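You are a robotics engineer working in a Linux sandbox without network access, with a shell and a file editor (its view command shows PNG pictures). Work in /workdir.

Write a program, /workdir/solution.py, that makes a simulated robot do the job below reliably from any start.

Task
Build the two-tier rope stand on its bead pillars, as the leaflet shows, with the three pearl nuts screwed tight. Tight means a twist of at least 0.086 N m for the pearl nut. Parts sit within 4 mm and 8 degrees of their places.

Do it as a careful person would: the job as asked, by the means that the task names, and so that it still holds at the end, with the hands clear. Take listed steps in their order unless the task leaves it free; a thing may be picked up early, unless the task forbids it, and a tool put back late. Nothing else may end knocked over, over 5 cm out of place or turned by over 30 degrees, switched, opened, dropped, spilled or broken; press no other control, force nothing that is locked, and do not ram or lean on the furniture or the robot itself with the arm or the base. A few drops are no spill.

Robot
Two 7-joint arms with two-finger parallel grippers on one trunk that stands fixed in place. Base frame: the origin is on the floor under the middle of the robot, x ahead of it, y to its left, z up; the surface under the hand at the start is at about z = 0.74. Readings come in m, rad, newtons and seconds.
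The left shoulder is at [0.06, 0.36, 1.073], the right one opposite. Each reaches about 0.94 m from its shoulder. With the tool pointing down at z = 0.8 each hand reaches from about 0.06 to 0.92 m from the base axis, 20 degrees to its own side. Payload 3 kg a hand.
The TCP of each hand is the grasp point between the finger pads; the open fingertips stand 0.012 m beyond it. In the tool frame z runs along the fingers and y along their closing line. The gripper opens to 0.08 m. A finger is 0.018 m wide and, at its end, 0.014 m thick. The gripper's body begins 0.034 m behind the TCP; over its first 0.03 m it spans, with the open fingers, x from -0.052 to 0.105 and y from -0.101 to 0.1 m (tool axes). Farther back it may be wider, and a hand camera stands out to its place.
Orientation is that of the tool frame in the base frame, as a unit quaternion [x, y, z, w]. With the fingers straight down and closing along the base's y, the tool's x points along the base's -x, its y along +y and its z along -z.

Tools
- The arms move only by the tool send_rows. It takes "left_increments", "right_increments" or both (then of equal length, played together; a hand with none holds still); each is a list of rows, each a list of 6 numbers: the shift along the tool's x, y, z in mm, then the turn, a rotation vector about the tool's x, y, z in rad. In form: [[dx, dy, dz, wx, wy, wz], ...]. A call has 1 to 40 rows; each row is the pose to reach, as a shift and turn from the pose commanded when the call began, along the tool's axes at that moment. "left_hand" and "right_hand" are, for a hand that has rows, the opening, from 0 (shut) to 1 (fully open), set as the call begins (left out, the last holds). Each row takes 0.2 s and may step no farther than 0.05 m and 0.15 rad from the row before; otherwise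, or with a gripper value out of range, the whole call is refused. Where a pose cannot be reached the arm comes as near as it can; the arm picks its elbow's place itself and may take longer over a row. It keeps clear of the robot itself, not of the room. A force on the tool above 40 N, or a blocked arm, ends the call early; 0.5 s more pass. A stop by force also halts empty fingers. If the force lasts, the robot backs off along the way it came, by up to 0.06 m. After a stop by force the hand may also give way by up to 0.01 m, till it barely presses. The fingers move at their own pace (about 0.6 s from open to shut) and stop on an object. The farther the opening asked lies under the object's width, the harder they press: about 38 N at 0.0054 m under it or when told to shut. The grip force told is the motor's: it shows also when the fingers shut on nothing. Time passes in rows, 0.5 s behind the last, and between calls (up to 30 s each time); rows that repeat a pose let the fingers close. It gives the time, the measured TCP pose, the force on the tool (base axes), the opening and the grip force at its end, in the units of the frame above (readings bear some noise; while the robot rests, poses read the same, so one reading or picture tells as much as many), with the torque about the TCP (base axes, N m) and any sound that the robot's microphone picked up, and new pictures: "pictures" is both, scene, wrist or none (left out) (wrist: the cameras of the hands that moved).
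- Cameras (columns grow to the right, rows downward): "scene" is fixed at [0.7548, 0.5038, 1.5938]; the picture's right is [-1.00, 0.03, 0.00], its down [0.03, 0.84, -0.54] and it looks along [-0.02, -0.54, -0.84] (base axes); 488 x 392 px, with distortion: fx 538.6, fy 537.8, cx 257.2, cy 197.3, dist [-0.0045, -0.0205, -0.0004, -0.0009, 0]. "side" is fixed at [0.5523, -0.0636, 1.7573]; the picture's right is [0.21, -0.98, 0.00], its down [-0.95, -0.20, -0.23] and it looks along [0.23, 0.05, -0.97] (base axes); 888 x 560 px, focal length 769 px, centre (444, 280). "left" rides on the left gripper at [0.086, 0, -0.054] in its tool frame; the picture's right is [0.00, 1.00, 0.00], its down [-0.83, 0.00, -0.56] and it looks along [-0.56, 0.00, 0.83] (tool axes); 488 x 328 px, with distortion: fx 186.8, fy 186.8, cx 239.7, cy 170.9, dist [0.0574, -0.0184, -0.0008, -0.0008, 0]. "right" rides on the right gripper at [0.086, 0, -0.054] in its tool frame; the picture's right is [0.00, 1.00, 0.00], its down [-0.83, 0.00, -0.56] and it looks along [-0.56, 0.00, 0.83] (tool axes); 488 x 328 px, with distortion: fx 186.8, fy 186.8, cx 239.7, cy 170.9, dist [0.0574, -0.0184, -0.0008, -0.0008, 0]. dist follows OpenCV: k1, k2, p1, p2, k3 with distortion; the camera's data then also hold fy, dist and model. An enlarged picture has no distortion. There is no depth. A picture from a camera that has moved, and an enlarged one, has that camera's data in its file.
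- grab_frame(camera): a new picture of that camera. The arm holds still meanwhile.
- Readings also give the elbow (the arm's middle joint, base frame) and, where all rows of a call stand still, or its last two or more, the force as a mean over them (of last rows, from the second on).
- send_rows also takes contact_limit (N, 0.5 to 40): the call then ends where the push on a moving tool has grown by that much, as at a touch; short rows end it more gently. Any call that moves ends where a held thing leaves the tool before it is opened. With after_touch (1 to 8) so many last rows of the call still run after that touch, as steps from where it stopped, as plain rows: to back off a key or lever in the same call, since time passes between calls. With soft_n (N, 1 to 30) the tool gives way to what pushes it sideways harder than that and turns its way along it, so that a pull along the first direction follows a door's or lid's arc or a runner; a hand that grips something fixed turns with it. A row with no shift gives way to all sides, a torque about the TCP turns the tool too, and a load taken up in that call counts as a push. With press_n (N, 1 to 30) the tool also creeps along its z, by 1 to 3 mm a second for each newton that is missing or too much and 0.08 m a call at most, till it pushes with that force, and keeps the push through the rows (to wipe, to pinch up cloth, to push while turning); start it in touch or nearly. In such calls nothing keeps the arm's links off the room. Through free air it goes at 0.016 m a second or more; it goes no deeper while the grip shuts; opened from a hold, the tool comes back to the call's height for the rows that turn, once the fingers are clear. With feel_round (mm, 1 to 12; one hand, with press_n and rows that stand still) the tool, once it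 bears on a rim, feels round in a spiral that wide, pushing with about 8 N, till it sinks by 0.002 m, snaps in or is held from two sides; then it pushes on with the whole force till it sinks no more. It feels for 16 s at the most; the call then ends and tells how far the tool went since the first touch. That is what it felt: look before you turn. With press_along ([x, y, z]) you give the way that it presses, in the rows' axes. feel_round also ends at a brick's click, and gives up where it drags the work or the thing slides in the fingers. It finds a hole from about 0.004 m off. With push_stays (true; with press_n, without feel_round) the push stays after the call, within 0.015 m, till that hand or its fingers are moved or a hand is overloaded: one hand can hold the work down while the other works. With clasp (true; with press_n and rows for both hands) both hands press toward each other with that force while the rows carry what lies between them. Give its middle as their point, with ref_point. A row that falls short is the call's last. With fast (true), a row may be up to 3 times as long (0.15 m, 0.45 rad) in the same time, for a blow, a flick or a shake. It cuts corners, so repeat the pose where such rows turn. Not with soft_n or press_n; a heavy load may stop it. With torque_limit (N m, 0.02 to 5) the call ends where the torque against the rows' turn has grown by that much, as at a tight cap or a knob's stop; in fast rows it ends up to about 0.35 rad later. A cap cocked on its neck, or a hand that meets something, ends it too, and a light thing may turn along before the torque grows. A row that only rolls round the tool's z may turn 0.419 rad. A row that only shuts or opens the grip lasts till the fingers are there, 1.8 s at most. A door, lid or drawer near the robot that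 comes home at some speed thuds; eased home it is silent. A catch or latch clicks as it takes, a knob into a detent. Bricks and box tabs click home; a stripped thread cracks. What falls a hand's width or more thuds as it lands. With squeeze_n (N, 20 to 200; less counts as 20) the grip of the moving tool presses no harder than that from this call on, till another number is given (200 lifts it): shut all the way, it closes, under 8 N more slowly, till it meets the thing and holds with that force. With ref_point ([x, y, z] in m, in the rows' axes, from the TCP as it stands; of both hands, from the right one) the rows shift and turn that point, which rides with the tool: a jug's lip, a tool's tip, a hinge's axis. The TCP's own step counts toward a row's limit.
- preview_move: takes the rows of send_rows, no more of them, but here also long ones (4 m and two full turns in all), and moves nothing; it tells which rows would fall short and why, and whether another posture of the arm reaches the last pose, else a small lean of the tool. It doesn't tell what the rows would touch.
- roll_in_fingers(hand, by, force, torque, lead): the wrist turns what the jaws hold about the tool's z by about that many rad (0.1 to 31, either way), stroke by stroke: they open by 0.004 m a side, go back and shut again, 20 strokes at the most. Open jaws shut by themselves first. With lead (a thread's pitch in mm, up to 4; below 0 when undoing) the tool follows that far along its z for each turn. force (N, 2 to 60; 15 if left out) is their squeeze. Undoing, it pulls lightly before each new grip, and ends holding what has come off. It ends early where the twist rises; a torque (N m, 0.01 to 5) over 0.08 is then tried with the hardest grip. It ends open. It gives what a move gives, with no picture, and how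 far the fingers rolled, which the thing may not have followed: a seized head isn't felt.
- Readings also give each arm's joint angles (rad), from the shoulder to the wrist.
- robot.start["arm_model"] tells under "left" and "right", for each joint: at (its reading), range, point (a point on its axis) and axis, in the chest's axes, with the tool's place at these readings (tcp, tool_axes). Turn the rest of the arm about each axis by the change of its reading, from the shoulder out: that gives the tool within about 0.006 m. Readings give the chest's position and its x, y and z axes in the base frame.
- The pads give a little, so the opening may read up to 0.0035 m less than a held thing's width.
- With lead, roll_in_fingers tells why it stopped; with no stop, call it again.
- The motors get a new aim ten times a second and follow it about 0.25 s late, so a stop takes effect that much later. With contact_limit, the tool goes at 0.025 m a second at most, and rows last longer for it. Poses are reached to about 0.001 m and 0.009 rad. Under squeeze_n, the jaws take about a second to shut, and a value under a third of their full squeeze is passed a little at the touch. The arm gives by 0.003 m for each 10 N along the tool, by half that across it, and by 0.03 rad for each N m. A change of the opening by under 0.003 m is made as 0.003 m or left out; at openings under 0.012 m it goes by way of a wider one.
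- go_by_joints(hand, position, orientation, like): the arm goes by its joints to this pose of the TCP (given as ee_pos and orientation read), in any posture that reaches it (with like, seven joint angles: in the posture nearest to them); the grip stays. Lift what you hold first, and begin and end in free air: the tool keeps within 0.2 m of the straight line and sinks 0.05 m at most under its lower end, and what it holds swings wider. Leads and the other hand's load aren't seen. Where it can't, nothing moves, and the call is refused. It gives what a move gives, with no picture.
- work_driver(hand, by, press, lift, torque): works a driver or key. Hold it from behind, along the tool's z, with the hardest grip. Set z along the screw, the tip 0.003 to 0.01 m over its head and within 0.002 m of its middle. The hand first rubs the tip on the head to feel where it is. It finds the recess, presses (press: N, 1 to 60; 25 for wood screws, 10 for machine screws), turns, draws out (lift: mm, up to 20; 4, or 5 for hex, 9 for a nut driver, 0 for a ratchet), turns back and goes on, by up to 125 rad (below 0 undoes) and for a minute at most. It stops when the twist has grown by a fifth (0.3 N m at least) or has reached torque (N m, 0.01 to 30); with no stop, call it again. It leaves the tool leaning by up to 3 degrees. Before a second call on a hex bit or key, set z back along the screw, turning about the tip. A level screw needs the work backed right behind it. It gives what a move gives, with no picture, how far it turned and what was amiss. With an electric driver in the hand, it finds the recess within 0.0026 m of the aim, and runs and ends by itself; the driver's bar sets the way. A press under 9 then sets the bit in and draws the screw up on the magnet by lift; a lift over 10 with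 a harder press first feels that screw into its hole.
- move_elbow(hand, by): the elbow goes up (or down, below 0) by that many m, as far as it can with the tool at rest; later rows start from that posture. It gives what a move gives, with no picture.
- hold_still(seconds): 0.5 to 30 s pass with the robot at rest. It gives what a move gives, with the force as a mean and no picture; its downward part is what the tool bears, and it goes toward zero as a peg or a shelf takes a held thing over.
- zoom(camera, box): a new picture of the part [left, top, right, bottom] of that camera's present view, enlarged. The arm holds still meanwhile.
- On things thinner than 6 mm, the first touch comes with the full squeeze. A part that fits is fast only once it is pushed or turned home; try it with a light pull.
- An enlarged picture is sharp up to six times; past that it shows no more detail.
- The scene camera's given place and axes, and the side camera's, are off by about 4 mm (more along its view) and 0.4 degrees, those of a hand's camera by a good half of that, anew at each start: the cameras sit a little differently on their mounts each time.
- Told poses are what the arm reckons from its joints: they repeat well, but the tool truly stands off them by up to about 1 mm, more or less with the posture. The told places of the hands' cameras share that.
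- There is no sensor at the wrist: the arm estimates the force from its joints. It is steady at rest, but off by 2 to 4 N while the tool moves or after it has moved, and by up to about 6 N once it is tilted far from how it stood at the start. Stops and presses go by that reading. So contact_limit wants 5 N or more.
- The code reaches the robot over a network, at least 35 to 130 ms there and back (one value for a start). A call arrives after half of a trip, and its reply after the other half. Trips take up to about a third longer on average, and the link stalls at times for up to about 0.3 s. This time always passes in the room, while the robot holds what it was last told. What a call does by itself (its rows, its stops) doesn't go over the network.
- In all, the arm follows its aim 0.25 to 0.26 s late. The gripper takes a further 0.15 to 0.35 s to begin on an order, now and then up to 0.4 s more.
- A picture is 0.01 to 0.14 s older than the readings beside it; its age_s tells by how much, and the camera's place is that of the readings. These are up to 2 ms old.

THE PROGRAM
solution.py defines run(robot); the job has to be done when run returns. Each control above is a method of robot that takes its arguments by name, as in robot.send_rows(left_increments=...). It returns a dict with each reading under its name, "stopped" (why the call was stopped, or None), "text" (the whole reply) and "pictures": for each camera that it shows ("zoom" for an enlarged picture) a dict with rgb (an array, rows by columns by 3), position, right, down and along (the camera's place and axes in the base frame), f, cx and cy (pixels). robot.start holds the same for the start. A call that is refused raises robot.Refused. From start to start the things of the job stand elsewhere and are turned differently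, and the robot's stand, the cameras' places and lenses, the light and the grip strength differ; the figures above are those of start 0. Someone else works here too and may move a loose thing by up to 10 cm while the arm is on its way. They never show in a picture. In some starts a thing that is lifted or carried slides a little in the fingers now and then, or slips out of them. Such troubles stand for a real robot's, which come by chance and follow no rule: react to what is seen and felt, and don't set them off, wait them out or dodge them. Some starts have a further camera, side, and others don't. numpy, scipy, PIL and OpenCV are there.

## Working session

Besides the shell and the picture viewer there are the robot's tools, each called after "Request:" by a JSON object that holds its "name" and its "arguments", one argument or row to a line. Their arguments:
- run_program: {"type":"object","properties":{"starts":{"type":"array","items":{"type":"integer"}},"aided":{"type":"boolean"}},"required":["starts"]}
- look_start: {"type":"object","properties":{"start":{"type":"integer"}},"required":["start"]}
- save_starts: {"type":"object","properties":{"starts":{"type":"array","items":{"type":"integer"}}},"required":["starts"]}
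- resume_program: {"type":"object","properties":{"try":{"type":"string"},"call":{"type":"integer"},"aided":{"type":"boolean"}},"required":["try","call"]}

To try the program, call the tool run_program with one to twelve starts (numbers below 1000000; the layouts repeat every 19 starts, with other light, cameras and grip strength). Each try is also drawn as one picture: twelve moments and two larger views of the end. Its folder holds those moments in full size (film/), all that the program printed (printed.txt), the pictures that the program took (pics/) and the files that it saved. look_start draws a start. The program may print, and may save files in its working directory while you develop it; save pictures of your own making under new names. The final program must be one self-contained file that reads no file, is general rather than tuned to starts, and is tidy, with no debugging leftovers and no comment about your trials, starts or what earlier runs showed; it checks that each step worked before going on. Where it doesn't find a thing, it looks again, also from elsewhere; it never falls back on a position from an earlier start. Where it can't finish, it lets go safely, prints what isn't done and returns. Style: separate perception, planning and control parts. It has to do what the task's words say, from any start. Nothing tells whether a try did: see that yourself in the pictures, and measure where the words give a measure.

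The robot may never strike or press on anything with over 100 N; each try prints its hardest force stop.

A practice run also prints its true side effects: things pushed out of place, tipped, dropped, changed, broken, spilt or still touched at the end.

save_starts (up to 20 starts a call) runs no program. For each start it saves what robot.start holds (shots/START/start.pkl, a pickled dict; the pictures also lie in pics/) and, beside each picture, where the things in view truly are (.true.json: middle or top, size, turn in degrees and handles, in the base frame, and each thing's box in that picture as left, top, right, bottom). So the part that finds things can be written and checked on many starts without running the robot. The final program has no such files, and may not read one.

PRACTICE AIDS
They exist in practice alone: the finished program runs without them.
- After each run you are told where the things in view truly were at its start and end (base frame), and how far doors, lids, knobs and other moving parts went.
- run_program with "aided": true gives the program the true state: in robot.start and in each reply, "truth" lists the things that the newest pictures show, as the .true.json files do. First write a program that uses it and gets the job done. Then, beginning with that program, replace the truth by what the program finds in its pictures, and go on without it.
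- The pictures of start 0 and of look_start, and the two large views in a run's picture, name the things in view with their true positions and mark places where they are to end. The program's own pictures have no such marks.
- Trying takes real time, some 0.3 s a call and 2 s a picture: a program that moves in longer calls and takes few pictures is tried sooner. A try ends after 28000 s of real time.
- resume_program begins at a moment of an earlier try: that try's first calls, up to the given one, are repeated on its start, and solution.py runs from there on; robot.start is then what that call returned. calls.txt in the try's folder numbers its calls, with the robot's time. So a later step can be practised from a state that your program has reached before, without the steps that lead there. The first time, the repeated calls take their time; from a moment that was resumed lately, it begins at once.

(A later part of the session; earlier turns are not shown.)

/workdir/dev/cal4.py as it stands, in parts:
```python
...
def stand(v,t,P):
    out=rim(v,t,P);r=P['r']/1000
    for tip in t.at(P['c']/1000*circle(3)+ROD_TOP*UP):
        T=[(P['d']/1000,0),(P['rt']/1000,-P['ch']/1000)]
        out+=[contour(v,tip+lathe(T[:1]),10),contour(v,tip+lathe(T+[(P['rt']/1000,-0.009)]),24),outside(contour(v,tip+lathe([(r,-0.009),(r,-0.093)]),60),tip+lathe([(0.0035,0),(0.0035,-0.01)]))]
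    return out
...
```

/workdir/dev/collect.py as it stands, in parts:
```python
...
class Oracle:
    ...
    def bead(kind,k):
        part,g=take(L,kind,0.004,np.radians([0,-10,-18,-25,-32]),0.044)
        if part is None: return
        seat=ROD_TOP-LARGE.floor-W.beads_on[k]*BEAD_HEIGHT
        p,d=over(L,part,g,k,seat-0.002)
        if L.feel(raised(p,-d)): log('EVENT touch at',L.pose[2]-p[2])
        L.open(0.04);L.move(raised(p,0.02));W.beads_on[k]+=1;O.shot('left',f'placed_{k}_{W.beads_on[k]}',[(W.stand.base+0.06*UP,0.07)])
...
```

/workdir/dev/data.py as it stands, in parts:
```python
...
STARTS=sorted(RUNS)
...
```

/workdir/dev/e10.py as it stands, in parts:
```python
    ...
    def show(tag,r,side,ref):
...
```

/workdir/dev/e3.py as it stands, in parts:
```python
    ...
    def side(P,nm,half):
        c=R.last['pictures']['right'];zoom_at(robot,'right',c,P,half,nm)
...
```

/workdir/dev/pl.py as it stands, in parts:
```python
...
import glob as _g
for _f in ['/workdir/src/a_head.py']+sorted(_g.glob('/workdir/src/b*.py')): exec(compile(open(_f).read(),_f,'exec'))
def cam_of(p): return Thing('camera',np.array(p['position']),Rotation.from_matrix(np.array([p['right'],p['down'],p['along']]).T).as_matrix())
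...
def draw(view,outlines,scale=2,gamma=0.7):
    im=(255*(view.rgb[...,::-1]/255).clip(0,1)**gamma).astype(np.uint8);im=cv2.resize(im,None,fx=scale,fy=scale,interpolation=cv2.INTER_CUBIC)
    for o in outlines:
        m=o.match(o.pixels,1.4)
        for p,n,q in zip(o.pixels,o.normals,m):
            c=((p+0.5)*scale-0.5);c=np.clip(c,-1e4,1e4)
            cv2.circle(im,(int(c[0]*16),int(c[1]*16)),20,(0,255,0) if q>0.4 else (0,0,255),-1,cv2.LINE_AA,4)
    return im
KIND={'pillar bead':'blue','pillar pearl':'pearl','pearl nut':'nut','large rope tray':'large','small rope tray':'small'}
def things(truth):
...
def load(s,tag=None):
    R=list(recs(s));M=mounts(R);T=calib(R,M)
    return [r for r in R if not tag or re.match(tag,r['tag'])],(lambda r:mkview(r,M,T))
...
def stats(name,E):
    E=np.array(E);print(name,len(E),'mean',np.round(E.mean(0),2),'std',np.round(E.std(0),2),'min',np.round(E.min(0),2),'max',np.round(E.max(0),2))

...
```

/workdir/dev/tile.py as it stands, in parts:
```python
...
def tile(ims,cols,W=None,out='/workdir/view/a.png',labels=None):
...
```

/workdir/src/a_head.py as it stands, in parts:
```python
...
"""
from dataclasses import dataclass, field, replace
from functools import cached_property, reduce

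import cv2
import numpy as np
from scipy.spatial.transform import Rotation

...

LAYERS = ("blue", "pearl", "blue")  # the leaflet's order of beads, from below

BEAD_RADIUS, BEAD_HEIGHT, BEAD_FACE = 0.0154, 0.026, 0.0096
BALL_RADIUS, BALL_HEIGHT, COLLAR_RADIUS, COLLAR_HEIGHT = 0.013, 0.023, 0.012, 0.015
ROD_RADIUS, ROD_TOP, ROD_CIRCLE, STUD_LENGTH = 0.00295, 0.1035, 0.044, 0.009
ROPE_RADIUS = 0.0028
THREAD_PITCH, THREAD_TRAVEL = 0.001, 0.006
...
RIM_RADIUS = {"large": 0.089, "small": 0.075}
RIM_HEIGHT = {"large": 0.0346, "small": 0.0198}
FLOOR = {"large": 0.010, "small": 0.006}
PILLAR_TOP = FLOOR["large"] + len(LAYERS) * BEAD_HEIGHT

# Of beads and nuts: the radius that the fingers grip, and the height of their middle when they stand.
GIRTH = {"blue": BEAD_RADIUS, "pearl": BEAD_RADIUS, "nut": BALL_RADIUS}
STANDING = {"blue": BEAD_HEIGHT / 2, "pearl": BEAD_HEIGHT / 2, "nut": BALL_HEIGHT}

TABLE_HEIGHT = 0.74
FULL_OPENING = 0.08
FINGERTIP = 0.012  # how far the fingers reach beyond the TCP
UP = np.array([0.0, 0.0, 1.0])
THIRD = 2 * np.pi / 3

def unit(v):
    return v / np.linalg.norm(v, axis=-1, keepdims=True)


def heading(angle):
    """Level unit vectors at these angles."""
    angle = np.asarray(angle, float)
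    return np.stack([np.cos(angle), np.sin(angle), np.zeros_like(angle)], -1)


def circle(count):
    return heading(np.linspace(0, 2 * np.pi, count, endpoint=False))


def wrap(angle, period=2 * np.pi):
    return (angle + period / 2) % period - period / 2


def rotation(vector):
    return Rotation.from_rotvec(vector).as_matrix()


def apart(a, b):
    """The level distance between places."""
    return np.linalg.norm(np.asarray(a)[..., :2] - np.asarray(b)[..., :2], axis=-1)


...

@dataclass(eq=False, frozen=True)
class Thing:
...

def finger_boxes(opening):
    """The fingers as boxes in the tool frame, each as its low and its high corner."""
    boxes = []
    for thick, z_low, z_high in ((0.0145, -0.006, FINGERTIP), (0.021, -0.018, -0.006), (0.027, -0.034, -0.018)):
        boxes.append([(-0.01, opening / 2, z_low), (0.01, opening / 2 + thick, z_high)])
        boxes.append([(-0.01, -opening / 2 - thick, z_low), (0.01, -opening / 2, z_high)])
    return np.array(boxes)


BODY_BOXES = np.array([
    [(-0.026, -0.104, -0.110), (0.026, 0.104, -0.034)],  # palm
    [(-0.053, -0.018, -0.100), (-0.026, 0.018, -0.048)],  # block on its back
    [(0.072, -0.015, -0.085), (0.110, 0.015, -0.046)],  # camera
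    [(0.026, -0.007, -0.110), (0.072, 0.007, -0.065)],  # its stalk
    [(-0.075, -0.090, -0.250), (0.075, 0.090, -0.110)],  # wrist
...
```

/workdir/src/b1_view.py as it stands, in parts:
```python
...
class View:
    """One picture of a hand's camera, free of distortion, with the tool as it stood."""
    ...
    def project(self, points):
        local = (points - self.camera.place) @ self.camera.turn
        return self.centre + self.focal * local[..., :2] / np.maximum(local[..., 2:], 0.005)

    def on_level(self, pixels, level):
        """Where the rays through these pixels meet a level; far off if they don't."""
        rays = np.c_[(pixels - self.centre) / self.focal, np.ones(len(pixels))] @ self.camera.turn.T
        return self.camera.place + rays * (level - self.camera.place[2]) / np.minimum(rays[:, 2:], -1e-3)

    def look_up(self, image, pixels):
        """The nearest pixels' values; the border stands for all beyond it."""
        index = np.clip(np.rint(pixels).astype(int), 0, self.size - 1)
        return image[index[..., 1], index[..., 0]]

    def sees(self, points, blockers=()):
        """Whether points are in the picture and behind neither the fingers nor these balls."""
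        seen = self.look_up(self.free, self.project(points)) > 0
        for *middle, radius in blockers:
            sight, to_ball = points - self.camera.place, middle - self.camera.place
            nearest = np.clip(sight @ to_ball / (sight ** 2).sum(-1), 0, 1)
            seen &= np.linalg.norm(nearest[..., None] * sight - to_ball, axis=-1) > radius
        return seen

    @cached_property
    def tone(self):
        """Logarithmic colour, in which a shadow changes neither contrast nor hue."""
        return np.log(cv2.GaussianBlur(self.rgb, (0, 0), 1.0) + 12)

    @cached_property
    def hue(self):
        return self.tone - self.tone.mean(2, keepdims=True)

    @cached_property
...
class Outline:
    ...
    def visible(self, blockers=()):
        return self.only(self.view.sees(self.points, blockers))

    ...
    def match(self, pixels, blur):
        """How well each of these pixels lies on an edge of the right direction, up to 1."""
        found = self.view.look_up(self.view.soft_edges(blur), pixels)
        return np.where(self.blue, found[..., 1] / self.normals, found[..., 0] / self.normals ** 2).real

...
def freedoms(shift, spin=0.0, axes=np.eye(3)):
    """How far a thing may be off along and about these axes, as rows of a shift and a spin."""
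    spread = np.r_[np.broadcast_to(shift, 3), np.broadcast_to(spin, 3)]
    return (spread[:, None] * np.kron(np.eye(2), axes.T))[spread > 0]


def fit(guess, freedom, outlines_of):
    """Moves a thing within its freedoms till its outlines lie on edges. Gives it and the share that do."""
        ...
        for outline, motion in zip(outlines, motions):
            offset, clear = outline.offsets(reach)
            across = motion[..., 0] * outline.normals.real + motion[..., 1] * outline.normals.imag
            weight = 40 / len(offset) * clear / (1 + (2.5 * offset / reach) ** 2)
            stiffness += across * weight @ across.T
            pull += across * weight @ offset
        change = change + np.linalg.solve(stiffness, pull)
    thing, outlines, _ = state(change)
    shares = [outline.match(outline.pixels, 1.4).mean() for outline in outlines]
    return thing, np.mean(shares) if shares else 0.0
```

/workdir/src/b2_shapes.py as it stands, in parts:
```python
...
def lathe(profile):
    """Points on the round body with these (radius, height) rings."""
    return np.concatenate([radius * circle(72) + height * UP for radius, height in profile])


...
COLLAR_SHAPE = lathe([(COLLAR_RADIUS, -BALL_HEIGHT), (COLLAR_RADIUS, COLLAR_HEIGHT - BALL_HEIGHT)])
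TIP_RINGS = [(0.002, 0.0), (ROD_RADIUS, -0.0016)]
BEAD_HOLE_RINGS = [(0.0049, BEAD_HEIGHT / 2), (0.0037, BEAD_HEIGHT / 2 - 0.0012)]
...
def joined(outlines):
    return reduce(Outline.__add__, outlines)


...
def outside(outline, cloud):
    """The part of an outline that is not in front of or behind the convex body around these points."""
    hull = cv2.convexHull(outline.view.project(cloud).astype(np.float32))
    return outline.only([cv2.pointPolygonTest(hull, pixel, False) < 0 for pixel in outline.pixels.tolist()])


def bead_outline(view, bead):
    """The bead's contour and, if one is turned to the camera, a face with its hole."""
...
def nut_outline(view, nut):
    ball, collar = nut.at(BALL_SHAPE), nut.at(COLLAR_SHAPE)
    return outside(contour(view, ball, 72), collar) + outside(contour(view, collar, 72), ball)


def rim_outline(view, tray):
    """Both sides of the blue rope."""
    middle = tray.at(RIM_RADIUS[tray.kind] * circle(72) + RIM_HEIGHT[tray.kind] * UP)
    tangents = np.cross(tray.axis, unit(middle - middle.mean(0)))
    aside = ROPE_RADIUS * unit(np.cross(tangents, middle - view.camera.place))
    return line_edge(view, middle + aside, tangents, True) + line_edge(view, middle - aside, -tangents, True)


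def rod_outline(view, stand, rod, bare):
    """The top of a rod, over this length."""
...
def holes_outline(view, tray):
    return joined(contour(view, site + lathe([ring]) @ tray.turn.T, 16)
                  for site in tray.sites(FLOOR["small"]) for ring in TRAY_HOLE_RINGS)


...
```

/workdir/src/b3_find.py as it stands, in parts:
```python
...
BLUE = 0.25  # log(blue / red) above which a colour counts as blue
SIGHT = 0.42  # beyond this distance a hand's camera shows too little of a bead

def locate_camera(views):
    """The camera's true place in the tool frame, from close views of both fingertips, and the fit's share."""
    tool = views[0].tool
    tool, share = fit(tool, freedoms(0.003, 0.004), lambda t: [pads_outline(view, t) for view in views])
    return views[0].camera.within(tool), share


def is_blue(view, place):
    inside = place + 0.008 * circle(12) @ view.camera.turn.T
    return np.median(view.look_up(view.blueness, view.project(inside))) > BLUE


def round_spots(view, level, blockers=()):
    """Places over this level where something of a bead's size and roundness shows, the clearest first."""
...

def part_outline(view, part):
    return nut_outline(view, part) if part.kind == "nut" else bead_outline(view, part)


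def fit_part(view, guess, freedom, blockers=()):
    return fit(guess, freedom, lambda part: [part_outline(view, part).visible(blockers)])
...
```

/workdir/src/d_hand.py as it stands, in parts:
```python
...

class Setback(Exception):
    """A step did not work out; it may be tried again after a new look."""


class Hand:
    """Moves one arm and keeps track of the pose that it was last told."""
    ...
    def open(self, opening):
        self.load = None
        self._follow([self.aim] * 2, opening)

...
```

```bash
cd /workdir; python - <<'EOF'
s=open('src/a_head.py').read()
s=s.replace('''from dataclasses import dataclass, field, replace
from functools import cached_property, reduce

import cv2
import numpy as np
''','''from collections import Counter
from dataclasses import dataclass, field
from functools import cached_property, partial, reduce
from itertools import combinations_with_replacement, product

import cv2
import numpy as np
from scipy.spatial.distance import cdist
''')
s=s.replace('''# Of beads and nuts: the radius that the fingers grip, and the height of their middle when they stand.
GIRTH = {"blue": BEAD_RADIUS, "pearl": BEAD_RADIUS, "nut": BALL_RADIUS}
STANDING = {"blue": BEAD_HEIGHT / 2, "pearl": BEAD_HEIGHT / 2, "nut": BALL_HEIGHT}
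''','''# The height of each thing's place over the ground, when it stands and when it lies on its side.
STANDING = {"blue": BEAD_HEIGHT / 2, "pearl": BEAD_HEIGHT / 2, "nut": BALL_HEIGHT, "large": 0.0, "small": 0.0}
LYING = {"blue": BEAD_RADIUS, "pearl": BEAD_RADIUS, "nut": BALL_RADIUS}
''')
s=s.replace('''def unit(v):''','''class Setback(Exception):
    """A step did not work out; it may be tried again after a new look."""


def unit(v):''')
a=s.index('@dataclass(eq=False, frozen=True)');b=s.index('def finger_boxes')
s=s[:a]+'''def balls_of(things):
    return np.concatenate([np.zeros((0, 4))] + [thing.balls for thing in things])


@dataclass(eq=False, frozen=True)
class Thing:
    """A rigid thing. The place is the middle of a bead or of a nut's pearl, or of a tray's underside."""
    kind: str
    place: np.ndarray
    turn: np.ndarray = field(default_factory=lambda: np.eye(3))

    @property
    def is_tray(self):
        return self.kind in RIM_RADIUS

    @property
    def axis(self):
        return self.turn[:, 2]

    @property
    def tilt(self):
        return np.arccos(np.clip(self.axis[2], -1, 1))

    @property
    def stands(self):
        return self.tilt < 0.05

    @property
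    def yaw(self):
        return np.arctan2(self.turn[1, 0], self.turn[0, 0])

    @cached_property
    def balls(self):
        """Balls that stand for its body."""
        if self.kind == "nut":
            return np.r_[balls(self.place, BALL_RADIUS), balls(self.at(-0.013 * UP), 0.0135)]
        if not self.is_tray:
            return balls(self.place, BEAD_RADIUS + 0.0005)
        radius = RIM_RADIUS[self.kind]
        wall = [radius * circle(90) + height * UP for height in np.arange(RIM_HEIGHT[self.kind], 0.002, -0.0056)]
        floor = np.mgrid[-6:7, -6:7, 0:1].reshape(3, -1).T * 0.014
        floor = floor[np.linalg.norm(floor, axis=1) < radius] + (FLOOR[self.kind] - 0.004) * UP
        return balls(self.at(np.concatenate(wall + [floor])), ROPE_RADIUS + 0.0003)

    def at(self, local):
        return self.place + np.asarray(local) @ self.turn.T

    def sites(self, height):
        """A tray's three rods or holes, at this height over its underside."""
        return self.at(ROD_CIRCLE * circle(3) + height * UP)

    def moved(self, shift, spin=(0.0, 0.0, 0.0)):
        return Thing(self.kind, self.place + shift, rotation(spin) @ self.turn)

    def flipped(self):
        return self.moved(0.0, np.pi * self.turn[:, 0])

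    def within(self, frame):
        """The same thing in the axes of another."""
        return Thing(self.kind, (self.place - frame.place) @ frame.turn, frame.turn.T @ self.turn)

    def on(self, frame):
        """Undoes `within`."""
        return Thing(self.kind, frame.at(self.place), frame.turn @ self.turn)


@dataclass
class World:
    """What is believed to be where."""
    board: float = TABLE_HEIGHT
    stand: Thing = None  # the large tray with its rods
    stand_lost: bool = True
    loose: list = field(default_factory=list)
    held: dict = field(default_factory=dict)  # by hand, in its tool frame
    ground: list = field(default_factory=list)  # places where things stood at first
    beads_on: list = field(default_factory=lambda: [0, 0, 0])
    top_on: bool = False
    nut_turn: dict = field(default_factory=dict)  # by rod: how far its nut has been turned
    tight: set = field(default_factory=set)

    def bead_seat(self, rod, layer):
        return Thing(LAYERS[layer], self.stand.sites(FLOOR["large"] + (layer + 0.5) * BEAD_HEIGHT)[rod])

    def top_seat(self):
        return Thing("small", self.stand.at(PILLAR_TOP * UP), self.stand.turn)

    def nut_seat(self, rod):
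        """Where the nut is, or will be at first, on its way down the thread."""
        left = max(THREAD_TRAVEL - self.nut_turn.get(rod, 0.0) / (2 * np.pi) * THREAD_PITCH, 0.0)
        return Thing("nut", self.stand.sites(PILLAR_TOP + FLOOR["small"] + left + BALL_HEIGHT)[rod])

    def open_seats(self):
        """By rod, the seats that the leaflet fills next."""
        layer = min(self.beads_on)
        if layer < len(LAYERS):
            return {rod: self.bead_seat(rod, layer) for rod in range(3) if self.beads_on[rod] == layer}
        if not self.top_on:
            return {0: self.top_seat()}
        return {rod: self.nut_seat(rod) for rod in range(3) if rod not in self.nut_turn}

    def fill(self, rod):
        """Notes that the open seat of this rod has its part."""
        kind = self.open_seats()[rod].kind
        if kind == "small":
            self.top_on = True
        elif kind == "nut":
            self.nut_turn[rod] = 0.0
        else:
            self.beads_on[rod] += 1

    def fitted(self):
        """All that is on the rods."""
        beads = [self.bead_seat(rod, layer) for rod in range(3) for layer in range(self.beads_on[rod])]
        return beads + ([self.top_seat()] if self.top_on else []) + [self.nut_seat(rod) for rod in self.nut_turn]

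    def missing(self):
        """The kinds of which fewer are accounted for than the job takes."""
        known = Counter(thing.kind for thing in self.loose + self.fitted() + list(self.held.values()))
        return set(Counter(3 * LAYERS + ("small",) + 3 * ("nut",)) - known) | ({"large"} if self.stand_lost else set())

    def obstacles(self, without=()):
        """All that is on the board, as balls, less these loose things."""
        found = [balls_of(thing for thing in self.loose if thing not in without), balls_of(self.fitted())]
        if self.stand:
            heights = np.arange(ROD_TOP - ROD_RADIUS, FLOOR["large"], -0.006)
            found += [self.stand.balls, balls([self.stand.sites(height) for height in heights], ROD_RADIUS)]
        return np.concatenate(found)


def tool_in(readings, side):
    turn = Rotation.from_quat(readings[side + "_orientation"]).as_matrix()
    return Thing("tool", np.array(readings[side + "_ee_pos"], float), turn)


'''+s[b:]
open('src/a_head.py','w').write(s)

s=open('src/b1_view.py').read()
a=s.index("        for *middle, radius in blockers:");b=s.index("    @cached_property\n    def tone")
s=s[:a]+'''        blockers = np.reshape(blockers, (-1, 4))
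        sight, to_ball = points - self.camera.place, blockers[:, :3] - self.camera.place
        length, ahead = np.linalg.norm(sight, axis=1, keepdims=True), unit(sight) @ to_ball.T
        nearest = np.clip(ahead, 0, length)
        return seen & ((to_ball ** 2).sum(1) - nearest * (2 * ahead - nearest) > blockers[:, 3] ** 2).all(1)

'''+s[b:]
open('src/b1_view.py','w').write(s)

s=open('src/b3_find.py').read()
a=s.index("def part_outline")
s=s[:a]+'''def best_fit(fits):
    """The first of these fits, unless a later and freer one is clearly better."""
    return reduce(lambda best, other: other if other[1] > best[1] + 0.07 else best, fits)


def fit_part(view, guess, freedom, blockers=()):
    """Like `fit` for a bead or nut; the share counts less if little of it is in view."""
    part, share = fit(guess, freedom, lambda moved: [part_outline(view, moved).visible(blockers)])
    shown = len(part_outline(view, part).visible(blockers).points)
    return part, share * min(shown / 50, 1.0) * (is_blue(view, part.place) == (part.kind == "blue"))


def recognise(view, spot, blockers=()):
    """The bead or nut, standing or lying, that a close view shows near this spot, or None."""
    sight = unit(spot - view.camera.place)
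    slide = np.r_[sight, 0, 0, 0] * 0.008
    kinds = ["blue"] if is_blue(view, spot) else ["pearl", "nut"]

    def best_of(guesses, spin):
        fits = [fit_part(view, guess, np.r_[freedoms(0.0025, spin, guess.turn), [slide]], blockers)
                for guess in guesses]
        return max(fits, key=lambda found: found[1])

    found = best_of([Thing(kind, spot + sight / sight[2] * (STANDING[kind] - BEAD_RADIUS)) for kind in kinds], 0.0)
    if found[1] < 0.75:
        lying = [Thing(kind, spot, rotation(np.pi / 2 * way)) for kind in kinds
                 for way in circle(12)[:12 if kind == "nut" else 6]]
        found = best_fit([found, best_of(lying, (0.25, 0.25, 0.0))])
    part, share = found
    if part.kind != "nut" and part.axis[2] < 0:
        part = part.flipped()
    return part if share > 0.45 else None


def blue_rings(view, count=3):
    """The clearest ellipses of thin blue in a view, each as the matrix of its cone of rays."""
    random = np.random.default_rng(0)
    blue = (view.blueness > BLUE).astype(np.uint8) & view.free
    depth = cv2.distanceTransform(blue, cv2.DIST_L2, 5)
    ridge = np.argwhere((depth > 0) & (depth > cv2.dilate(depth, np.ones((5, 5))) - 0.5))[:, ::-1].astype(np.float32)
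    for _ in range(count):
        if len(ridge) < 60:
            return
        best, best_merit = None, 0.3
        for _ in range(4000):
            near = ridge[np.linalg.norm(ridge - random.choice(ridge), axis=1) < random.uniform(80, 400)]
            middle, axes, angle = cv2.fitEllipse(near[random.integers(len(near), size=5)])
            if not 30 < min(axes) <= max(axes) < 600:
                continue
            shape = rotation(np.radians(angle) * UP)[:2, :2] * axes / 2
            on, within, beyond = view.look_up(blue, middle + np.multiply.outer([1, 0.8, 1.2], RING @ shape.T)).mean(1)
            if on - within - beyond > best_merit:
                best, best_merit = (np.array(middle), shape), on - within - beyond
        if best is None:
            return
        to_circle = np.linalg.solve(best[1], np.c_[np.diag(view.focal), view.centre - best[0]])
        yield to_circle.T @ to_circle - np.outer(UP, UP)
        ridge = ridge[np.abs(np.linalg.norm(np.linalg.solve(best[1], (ridge - best[0]).T), axis=0) - 1) > 0.12]


def trays_behind(view, cone, kind):
    """The two poses of a tray whose rim would give this cone of rays."""
    (low, mid, high), axes = np.linalg.eigh(cone)
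    for sign in (1, -1):
        normal = axes @ np.sqrt([mid - low, 0, high - mid]).clip(0) if sign > 0 else axes @ (np.sqrt([mid - low, 0, high - mid]) * [1, 0, -1])
        normal = unit(normal)
        middle = np.linalg.solve(cone, normal)
        middle *= RIM_RADIUS[kind] * mid / np.sqrt(-low * high) / (normal @ middle)
        if middle[2] > 0:
            normal = -normal
        axis = view.camera.turn @ normal
        turn = Rotation.align_vectors([axis], [UP])[0].as_matrix()
        yield Thing(kind, view.camera.at(middle * np.sign(middle[2])) - RIM_HEIGHT[kind] * axis, turn)


def fit_rim(view, guess, freedom, blockers=()):
    """Like `fit` for a tray's rim; the share is 0 unless a good part of it is in view."""
    tray, share = fit(guess, freedom, lambda moved: [rim_outline(view, moved).visible(blockers)])
    return tray, share * (len(rim_outline(view, tray).visible(blockers).points) >= 40)


def best_yaw(tray, outline_of):
    """The tray, turned about its axis to where its rods or holes fit best."""
    def merit(turned):
        outline = outline_of(turned)
        return outline.match(outline.pixels, 1.4).sum()
    return max((tray.moved(0.0, angle * tray.axis) for angle in np.arange(-THIRD / 2, THIRD / 2, 0.025)), key=merit)


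def rods_outline(view, stand, world, blockers=()):
    """What shows of the rods, or of the nuts on them, if the stand is here."""
    outlines = []
    for rod in range(3):
        bare = STUD_LENGTH if world.top_on else ROD_TOP - FLOOR["large"] - world.beads_on[rod] * BEAD_HEIGHT
        if rod in world.nut_turn:
            outlines.append(nut_outline(view, world.nut_seat(rod).within(world.stand).on(stand)))
        else:
            outlines.append(rod_outline(view, stand, rod, bare))
    return joined(outlines).visible(blockers)


def fit_stand(views, guess, freedom, world, blockers=()):
    """The stand from its rods and from the uppermost rim, which only the first view is to show."""
    def outlines_of(stand):
        upper = stand.moved(PILLAR_TOP * UP) if world.top_on else stand
        rim = rim_outline(views[0], Thing("small" if world.top_on else "large", upper.place)).visible(blockers)
        return [rim] + [rods_outline(view, stand, world, blockers) for view in views]
    return fit(guess, freedom, outlines_of)


def fit_top(view, guess, freedom, blockers=()):
    """The small tray from its rim and its holes."""
    return fit(guess, freedom, lambda tray: [
        rim_outline(view, tray).visible(blockers), holes_outline(view, tray).visible(blockers)])
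'''
s=s.replace('''SIGHT = 0.42''','''RING = circle(48)[:, :2]
SIGHT = 0.42''')
s=s.replace('''        normal = axes @ np.sqrt([mid - low, 0, high - mid]).clip(0) if sign > 0 else axes @ (np.sqrt([mid - low, 0, high - mid]) * [1, 0, -1])
        normal = unit(normal)
''','''        normal = unit(axes @ [np.sqrt(mid - low), 0, sign * np.sqrt(high - mid)])
''')
open('src/b3_find.py','w').write(s)
s=open('src/b2_shapes.py').read()
s=s.replace('''def rim_outline(''','''def part_outline(view, part):
    return nut_outline(view, part) if part.kind == "nut" else bead_outline(view, part)


def rim_outline(''')
open('src/b2_shapes.py','w').write(s)
EOF
cat > dev/t9.py <<'EOF'
exec(open('dev/pl.py').read())
import collections,time
E=collections.defaultdict(list);ims=[];t0=time.time();n=0
for s in STARTS:
    R,V=load(s,'survey|setback2|pillars')
    for r in R:
        if r['zoom'] or r['cam'] not in('left','right'): continue
        v=V(r);n+=1;T={KIND[t['name']]:t for t in r['truth'] if 'tray' in t['name']};ths=things(r['truth']);out=[];ol=[]
        for cone in blue_rings(v):
            for kind in('large','small'):
                for g in trays_behind(v,cone,kind):
                    if g.tilt>1.0 or not 0.70<g.place[2]<0.9: continue
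                    sight=unit(g.place-v.camera.place)
                    t,q=fit_rim(v,g,np.r_[freedoms(0.003,(0.06,0.06,0),g.turn),[np.r_[sight*0.008,0,0,0]]])
                    th=nearest(ths,kind,0);good=th is not None and np.linalg.norm(th.place-t.place)<0.012 and t.tilt<0.1
                    if good: E[r['tag']+r['cam']+kind].append(np.r_[(g.place-th.place)*1000,np.degrees(g.tilt),(t.place-th.place)*1000,np.degrees(t.tilt),q])
                    if r['tag']=='setback2': print(s,kind,t.place,np.degrees(t.tilt).round(),round(q,2),'truth',T.get(kind) and (T[kind]['centre'],T[kind]['tilt']));ol.append(rim_outline(v,t).visible()) if kind=='small' else 0
        if r['tag']=='setback2' and r['cam']=='right': ims.append(draw(v,ol,1))
print(n,time.time()-t0)
for k in sorted(E): stats(str(k),E[k])
tile(ims[:8],4,400)
EOF
python dev/t9.py | cut -c1-330
```

```text
1 large [ 0.696  -0.0274  0.7495] 0.0 0.85 truth ([0.696, -0.026, 0.801], 0)
1 small [0.6946 0.0057 0.7908] 1.0 0.81 truth ([0.82, -0.265, 0.76], 0)
1 large [ 0.7282 -0.1524  0.7404] 25.0 0.88 truth ([0.696, -0.026, 0.801], 0)
1 large [ 0.731  -0.1528  0.7403] 53.0 0.52 truth ([0.696, -0.026, 0.801], 0)
1 small [ 0.7214 -0.1599  0.7812] 25.0 0.81 truth ([0.725, -0.163, 0.792], 25)
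1 small [ 0.7137 -0.1584  0.7795] 54.0 0.64 truth ([0.725, -0.163, 0.792], 25)
1 large [ 0.6961 -0.0258  0.7485] 0.0 0.56 truth ([0.696, -0.026, 0.801], 0)
1 small [ 0.6907 -0.0511  0.7898] 0.0 0.54 truth ([0.725, -0.163, 0.792], 25)
3 large [ 0.7168 -0.0387  0.7069] 17.0 0.37 truth ([0.697, -0.027, 0.801], 0)
3 small [ 0.7137 -0.0122  0.7537] 16.0 0.36 truth ([0.82, -0.265, 0.76], 0)
3 small [ 0.8378 -0.3085  0.7273] 3.0 0.82 truth ([0.82, -0.265, 0.76], 0)
9 small [ 0.7149 -0.0333  0.7511] 7.0 0.77 truth ([0.819, -0.267, 0.76], 0)
9 large [ 0.837  -0.2867  0.7039] 58.0 0.84 truth ([0.694, -0.029, 0.801], 0)
9 small [ 0.8184 -0.2666  0.7496] 0.0 0.89 truth ([0.818, -0.266, 0.76], 0)
9 small [ 0.8169 -0.2647  0.7476] 57.0 0.83 truth ([0.818, -0.266, 0.76], 0)
9 large [ 0.8318 -0.2806  0.7012] 0.0 0.91 truth ([0.694, -0.029, 0.801], 0)
9 small [ 0.8176 -0.2653  0.7496] 0.0 0.9 truth ([0.817, -0.265, 0.76], 0)
9 large [ 0.8304 -0.2793  0.7014] 1.0 0.88 truth ([0.694, -0.029, 0.801], 0)
9 small [ 0.8161 -0.2642  0.7498] 1.0 0.89 truth ([0.816, -0.265, 0.76], 0)
14 large [ 0.8223 -0.2499  0.6994] 1.0 0.89 truth ([0.695, -0.028, 0.801], 0)
14 small [ 0.8077 -0.2657  0.7487] 1.0 0.89 truth ([0.807, -0.266, 0.76], 0)
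14 large [ 0.6976 -0.0127  0.7395] 1.0 0.61 truth ([0.695, -0.028, 0.801], 0)
14 small [ 0.703  -0.0652  0.7819] 1.0 0.66 truth ([0.807, -0.266, 0.76], 0)
16 large [ 0.6915 -0.0371  0.746 ] 3.0 0.53 truth ([0.691, -0.035, 0.801], 0)
16 small [ 0.6804 -0.0645  0.7922] 2.0 0.52 truth ([0.691, -0.035, 0.848], 0)
16 large [0.716  0.0096 0.7875] 3.0 0.78 truth ([0.691, -0.035, 0.801], 0)
16 small [ 0.6981 -0.0283  0.8293] 2.0 0.83 truth ([0.691, -0.035, 0.848], 0)
18 large [ 0.6921 -0.0325  0.7363] 8.0 0.53 truth ([0.694, -0.03, 0.801], 0)
18 small [ 0.6803 -0.0662  0.7801] 8.0 0.54 truth ([0.693, -0.031, 0.848], 0)
18 large [0.7128 0.064  0.7807] 4.0 0.58 truth ([0.694, -0.03, 0.801], 0)
18 small [0.6952 0.0068 0.8205] 4.0 0.8 truth ([0.693, -0.031, 0.848], 0)
72 54.3769314289093
pillarsrightlarge 23 mean [-0.28  0.05  1.61  3.75 -0.16 -0.23  0.39  0.64  0.83] std [0.79 1.04 1.47 1.26 0.52 0.66 0.42 0.15 0.03] min [-1.68 -1.47 -0.43  1.74 -1.2  -1.39 -0.47  0.29  0.69] max [1.31 2.22 4.87 7.3  1.22 1.   1.38 0.89 0.85]
pillarsrightsmall 22 mean [ 2.25 -2.39 -2.05  1.04  1.02 -1.73 -1.22  0.2   0.87] std [1.75 2.13 2.03 0.49 0.66 0.65 0.7  0.15 0.02] min [-0.74 -5.67 -5.06  0.15 -0.38 -3.16 -3.24  0.02  0.82] max [ 4.88  2.65  2.53  1.96  2.61 -0.4   0.24  0.67  0.89]
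setback2leftlarge 1 mean [-0.08 -0.15  0.59  0.45 -0.03 -1.42  0.45  0.22  0.85] std [0. 0. 0. 0. 0. 0. 0. 0. 0.] min [-0.08 -0.15  0.59  0.45 -0.03 -1.42  0.45  0.22  0.85] max [-0.08 -0.15  0.59  0.45 -0.03 -1.42  0.45  0.22  0.85]
setback2rightlarge 2 mean [ 0.38 -1.37 -2.2   2.1   0.27 -0.96 -1.75  1.55  0.55] std [0.54 0.9  2.23 1.68 0.21 1.12 1.21 1.25 0.01] min [-0.16 -2.27 -4.43  0.42  0.05 -2.07 -2.95  0.3   0.53] max [ 0.92 -0.47  0.03  3.78  0.48  0.16 -0.54  2.8   0.56]
setback2rightsmall 4 mean [ 0.24 -0.35  0.43  1.65  0.45  0.04  0.42  0.45  0.89] std [0.58 1.28 1.46 0.71 0.25 0.52 0.46 0.15 0.01] min [-0.76 -1.77 -1.84  0.48  0.06 -0.61 -0.35  0.26  0.89] max [0.73 1.63 2.07 2.37 0.73 0.75 0.84 0.65 0.9 ]
surveyleftlarge 19 mean [-0.39 -0.81  0.85  0.86  0.15 -1.38 -0.    0.36  0.82] std [1.53 1.63 1.54 0.5  0.66 0.72 0.6  0.13 0.02] min [-3.75 -4.19 -1.39  0.04 -0.72 -2.99 -1.08  0.12  0.78] max [2.42 1.74 4.64 2.05 1.58 0.02 0.89 0.57 0.85]
surveyrightlarge 19 mean [-1.27 -0.88  0.99  0.97 -0.72 -0.66  0.38  0.36  0.84] std [1.19 0.87 1.68 0.51 0.53 0.81 0.69 0.13 0.01] min [-3.2  -2.64 -2.46  0.31 -1.54 -1.96 -0.81  0.14  0.8 ] max [0.73 0.53 3.97 2.11 0.56 1.09 1.51 0.64 0.86]
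surveyrightsmall 19 mean [-1.04 -0.44  0.57  1.19  0.55 -1.13 -1.28  0.48  0.85] std [1.46 1.   2.12 0.71 0.58 0.82 0.54 0.17 0.02] min [-4.36 -2.2  -3.    0.34 -0.36 -2.42 -2.36  0.25  0.81] max [ 1.2   1.3   3.86  3.79  1.99  0.5  -0.33  0.93  0.89]/workdir/src/b1_view.py:56: RuntimeWarning: invalid value encountered in cast
  index = np.clip(np.rint(pixels).astype(int), 0, self.size - 1)
```

View /workdir/view/a.png

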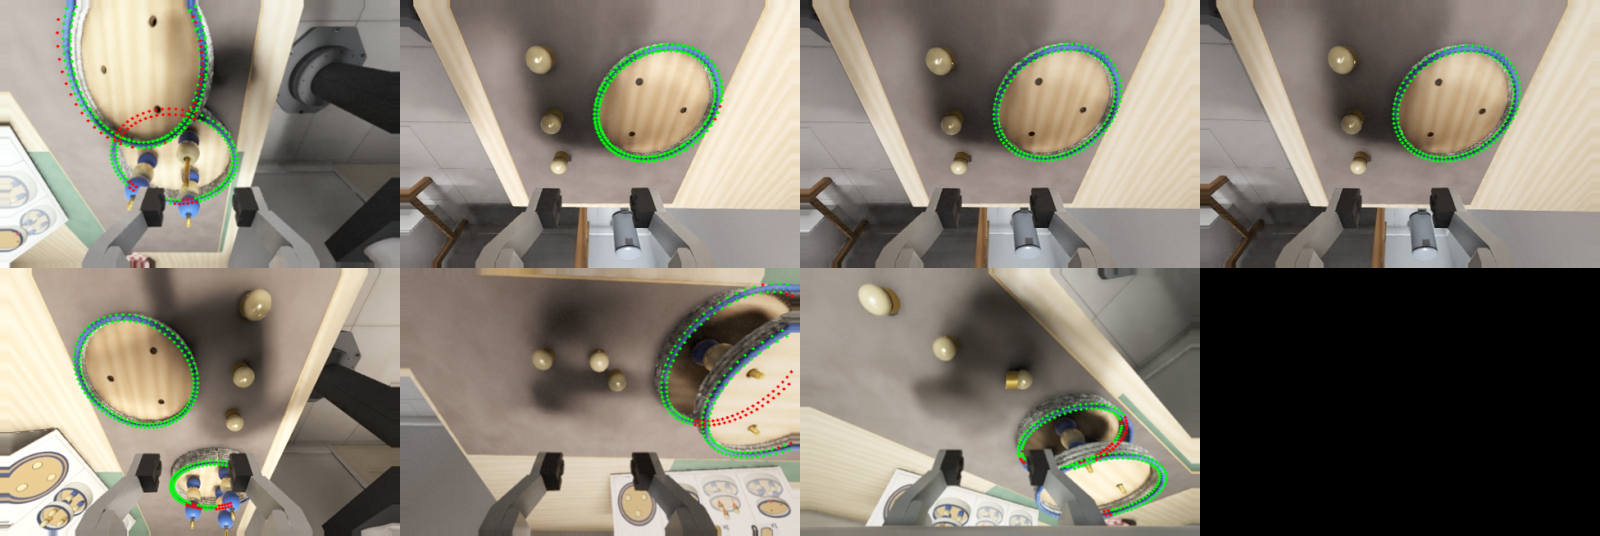

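```bash
cd /workdir; python - <<'EOF'
s=open('src/b1_view.py').read()
s=s.replace('''    shares = [outline.match(outline.pixels, 1.4).mean() for outline in outlines]
    return thing, np.mean(shares) if shares else 0.0
''','''    shares = [max(outline.match(outline.pixels, 1.4).mean(), 0.01) for outline in outlines]
    return thing, np.exp(np.mean(np.log(shares))) if shares else 0.0
''');open('src/b1_view.py','w').write(s)
s=open('src/b3_find.py').read()
s=s.replace("if not 30 < min(axes) <= max(axes) < 600:","if not (np.isfinite([*middle, angle]).all() and 30 < min(axes) <= max(axes) < 600):")
a=s.index("def fit_stand")
s=s[:a]+'''def fit_stand(views, guess, freedom, world, blockers=()):
    """The stand from its rods and from the uppermost rim, which only the first view is to show."""
    def outlines_of(stand):
        upper = Thing("small", stand.at(PILLAR_TOP * UP)) if world.top_on else stand
        rim = rim_outline(views[0], upper).visible(blockers)
        return [rim] + [rods_outline(view, stand, world, blockers) for view in views]
    return fit(guess, freedom, outlines_of)


def fit_top(view, close, guess, freedom, blockers=()):
    """The small tray from its rim and, in the close view, its holes; two of them have to show."""
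    tray, share = fit(guess, freedom, lambda moved: [
        rim_outline(view, moved).visible(blockers), holes_outline(close, moved).visible(blockers)])
    return tray, share * (close.sees(tray.sites(FLOOR["small"]), blockers).sum() >= 2)
'''
open('src/b3_find.py','w').write(s)
EOF
cat > src/b4_eye.py <<'EOF'


# ======================================================================================
# Perception: a hand's camera
# ======================================================================================

SURE = 0.4  # the share of an outline that has to lie on edges
ARM_REACH = 0.9


class Eye:
    """Takes pictures with one hand's camera and keeps the world up to date with what they show."""

    def __init__(self, robot, side, world, shoulders):
        self.robot, self.side, self.world, self.shoulders = robot, side, world, shoulders
        told = robot.start["pictures"][side]
        axes = Rotation.from_matrix(np.transpose([told["right"], told["down"], told["along"]])).as_matrix()
        self.mount = Thing("camera", np.array(told["position"]), axes).within(tool_in(robot.start, side))
        self.calibrated = False
        self.view = None

    def look(self):
        """Takes a wide view once the arm has come to rest."""
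        readings = self.robot.hold_still(seconds=0.5)
        tool = tool_in(readings, self.side)
        picture = self.robot.grab_frame(camera=self.side)["pictures"][self.side]
        self.view = View(picture, self.mount.on(tool), tool, readings[self.side + "_width"])

    def close_up(self, place, radius):
        """An enlarged view of what is within this radius of a place."""
        view = self.view
        depth = max((place - view.camera.place) @ view.camera.axis, radius)
        half = view.size * np.clip(radius / depth * view.focal[1] / view.size[1], 1 / 12, 1 / 2)
        middle = np.clip(view.project(place), half, view.size - half)
        box = np.rint(np.r_[middle - half, middle + half]).astype(int).tolist()
        picture = self.robot.zoom(camera=self.side, box=box)["pictures"]["zoom"]
        return View(picture, view.camera, view.tool, view.opening)

    def calibrate(self):
        """Finds where the camera truly sits on the hand, by the open fingertips."""
        self.look()
        tips = self.view.tool.at(np.outer([1, -1], [0, 0.575 * self.view.opening, 0]))
        mount, share = locate_camera([self.close_up(tip, 0.02) for tip in tips])
        if share > 0.5:
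            self.mount, self.calibrated = mount, True

    def _in_hand(self):
        return [self.world.held[self.side].on(self.view.tool)] if self.side in self.world.held else []

    def _blockers(self, without=()):
        return np.r_[self.world.obstacles(without), balls_of(self._in_hand())]

    def _round_blockers(self):
        """Beads and nuts only: what may hide a rod or a rim, but is neither."""
        things = self.world.loose + self.world.fitted() + self._in_hand()
        return balls_of(thing for thing in things if not thing.is_tray)

    # ---- looking for things ----

    def search(self):
        """Looks for whatever is not accounted for."""
        self.look()
        if self.world.stand_lost:
            self._find_stand()
        if self.world.stand_lost:
            return
        for rod, seat in self.world.open_seats().items():
            if seat.kind in self.world.missing() and self.sees_on(seat):
                self.world.fill(rod)
        if "small" in self.world.missing():
            self._find_top()
        self._note_parts()

    def _rims(self, kind):
        """Trays of this kind that the view's blue rings could belong to, with no regard to their turn."""
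        for cone in blue_rings(self.view):
            for guess in trays_behind(self.view, cone, kind):
                if guess.tilt < 1.1 and -0.03 < guess.place[2] - self.world.board < 0.14:
                    slide = np.r_[0.008 * unit(guess.place - self.view.camera.place), 0, 0, 0]
                    freedom = np.r_[freedoms(0.003, (0.06, 0.06, 0.0), guess.turn), [slide]]
                    tray, share = fit_rim(self.view, guess, freedom, self._round_blockers())
                    if share > SURE:
                        yield tray

    def _find_stand(self):
        world = self.world
        for rim in self._rims("small" if world.top_on else "large"):
            place = rim.place - PILLAR_TOP * world.top_on * UP
            if rim.tilt > 0.08 or abs(place[2] - world.board) > 0.025:
                continue
            guess = Thing("large", place, world.stand.turn if world.stand else np.eye(3))
            guess = best_yaw(guess, lambda stand: rods_outline(self.view, stand, world))
            stand, share = fit_stand([self.view], guess, freedoms(0.002, (0.0, 0.0, 0.02)), world)
            if share > SURE + 0.05:
                world.stand, world.stand_lost, world.board = stand, False, stand.place[2]
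                return

    def _find_top(self):
        found, blockers = [], self._round_blockers()
        for rim in self._rims("small"):
            close = self.close_up(rim.place, 0.065)
            guess = best_yaw(rim, lambda tray: holes_outline(close, tray).visible(blockers))
            found.append(fit_top(self.view, close, guess, freedoms(0.002, 0.02), blockers))
        tray, share = max(found, key=lambda fitted: fitted[1], default=(None, 0.0))
        if share > SURE + 0.05:
            self.world.loose.append(self._at_rest(tray))

    @staticmethod
    def _at_rest(tray):
        """A tray that seems all but level is level."""
        return Thing(tray.kind, tray.place, rotation(tray.yaw * UP)) if tray.tilt < 0.03 else tray

    def _note_parts(self, trusted=None):
        """Takes a closer look at each bead or nut that shows where none was, or not where one was."""
        view, world = self.view, self.world
        hiding = balls_of(thing for thing in world.fitted() + self._in_hand() if not thing.is_tray)
        spots = round_spots(view, world.board, hiding)
        if world.top_on and "nut" in world.missing():
            on_top = round_spots(view, world.top_seat().place[2] + FLOOR["small"], hiding)
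            spots += [spot for spot in on_top if apart(spot, world.stand.place) < RIM_RADIUS["small"]]
        confirmed = []
        for part in [thing for thing in world.loose if not thing.is_tray]:
            expected = view.on_level(view.project(part.place[None]), world.board + BEAD_RADIUS)[0]
            around = part.place + 0.018 * circle(12) @ view.camera.turn.T
            near = np.linalg.norm(part.place - view.camera.place) < 0.8 * SIGHT
            if part is trusted or any(apart(spot, expected) < 0.007 for spot in spots):
                confirmed.append(part)
            elif near and view.sees(around, self._blockers([part])).all():
                world.loose.remove(part)
                spots.append(expected)
        for spot in spots:
            if apart(spot, self.shoulders).min() > ARM_REACH or not view.sees(spot[None], balls_of(confirmed))[0]:
                continue
            stale = [thing for thing in world.loose if not thing.is_tray and apart(thing.place, spot) < 0.02]
            part = recognise(self.close_up(spot, 0.03), spot, self._blockers(stale))
            if part and all(np.linalg.norm(part.place - other.place) > 0.02 for other in confirmed + world.fitted()):
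                world.loose = [thing for thing in world.loose if thing not in stale] + [part]
                confirmed.append(part)

    # ---- measuring things that are known ----

    def measure_loose(self, thing):
        """A loose thing's exact pose, from close by."""
        self.look()
        tilt = 0.0 if thing.stands else 0.08
        if thing.is_tray:
            freedom = freedoms(0.003, (tilt / 2, tilt / 2, 0.03), thing.turn)
            found, share = fit_top(self.view, self.close_up(thing.place, 0.065), thing, freedom, self._round_blockers())
        else:
            freedom = freedoms(0.003, (tilt, tilt, 0.0), thing.turn)
            found, share = fit_part(self.close_up(thing.place, 0.028), thing, freedom, self._blockers([thing]))
        there = share > SURE + 0.1
        self.world.loose.remove(thing)
        if there:
            self.world.loose.append(found)
        self._note_parts(trusted=found)
        if not there:
            raise Setback(f"the {NAMES[thing.kind]} is not where it was")
        return found

    def measure_stand(self, close_views=()):
        """Places the stand anew by the last view and by these close ones."""
        world, blockers = self.world, self._round_blockers()
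        covers = [thing.at(TOP_SHAPE) for thing in self._in_hand() if thing.is_tray]
        if covers:  # only a part of the rim shows beside a tray in the hand
            stand, share = fit(world.stand, freedoms((0.003, 0.003, 0.0007)), lambda moved: [
                outside(rim_outline(self.view, moved).visible(blockers), covers[0])])
        else:
            views = [self.view, *close_views]
            stand, share = best_fit(
                fit_stand(views, world.stand, freedoms((shift, shift, 0.001), (0.0, 0.0, spin)), world, blockers)
                for shift, spin in ((0.003, 0.02), (0.008, 0.1)))
        if share < SURE:
            world.stand_lost = True
            raise Setback("the stand is not where it was")
        world.stand = stand
        return stand

    def measure_held(self):
        """Finds how the held thing sits in the fingers, which may have let it slide. Gives the close view."""
        tool, thing = self.view.tool, self._in_hand()[0]
        if thing.is_tray:
            close = self.close_up(thing.place, 0.065)
            fits = [fit_top(self.view, close, thing, freedoms(*spread)) for spread in ((0.002, 0.025), (0.006, 0.12))]
        else:
            close = self.close_up(thing.place - 0.006 * UP, 0.03)
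            fits = [fit_part(close, thing, freedoms((0.0025, 0.0007, 0.0025), (0.0, spin, 0.0), tool.turn))
                    for spin in (0.0, 0.25)]
        found, share = best_fit(fits)
        if share > SURE:
            self.world.held[self.side] = found.within(tool)
        return close

    def sees_on(self, seat):
        """The thing that the last view shows on this seat, or None."""
        if not self.view.sees(seat.place[None])[0]:
            return None
        if seat.is_tray:
            found, share = fit_rim(self.view, seat, freedoms(0.002, (0.02, 0.02, 0.0)), self._round_blockers())
        else:
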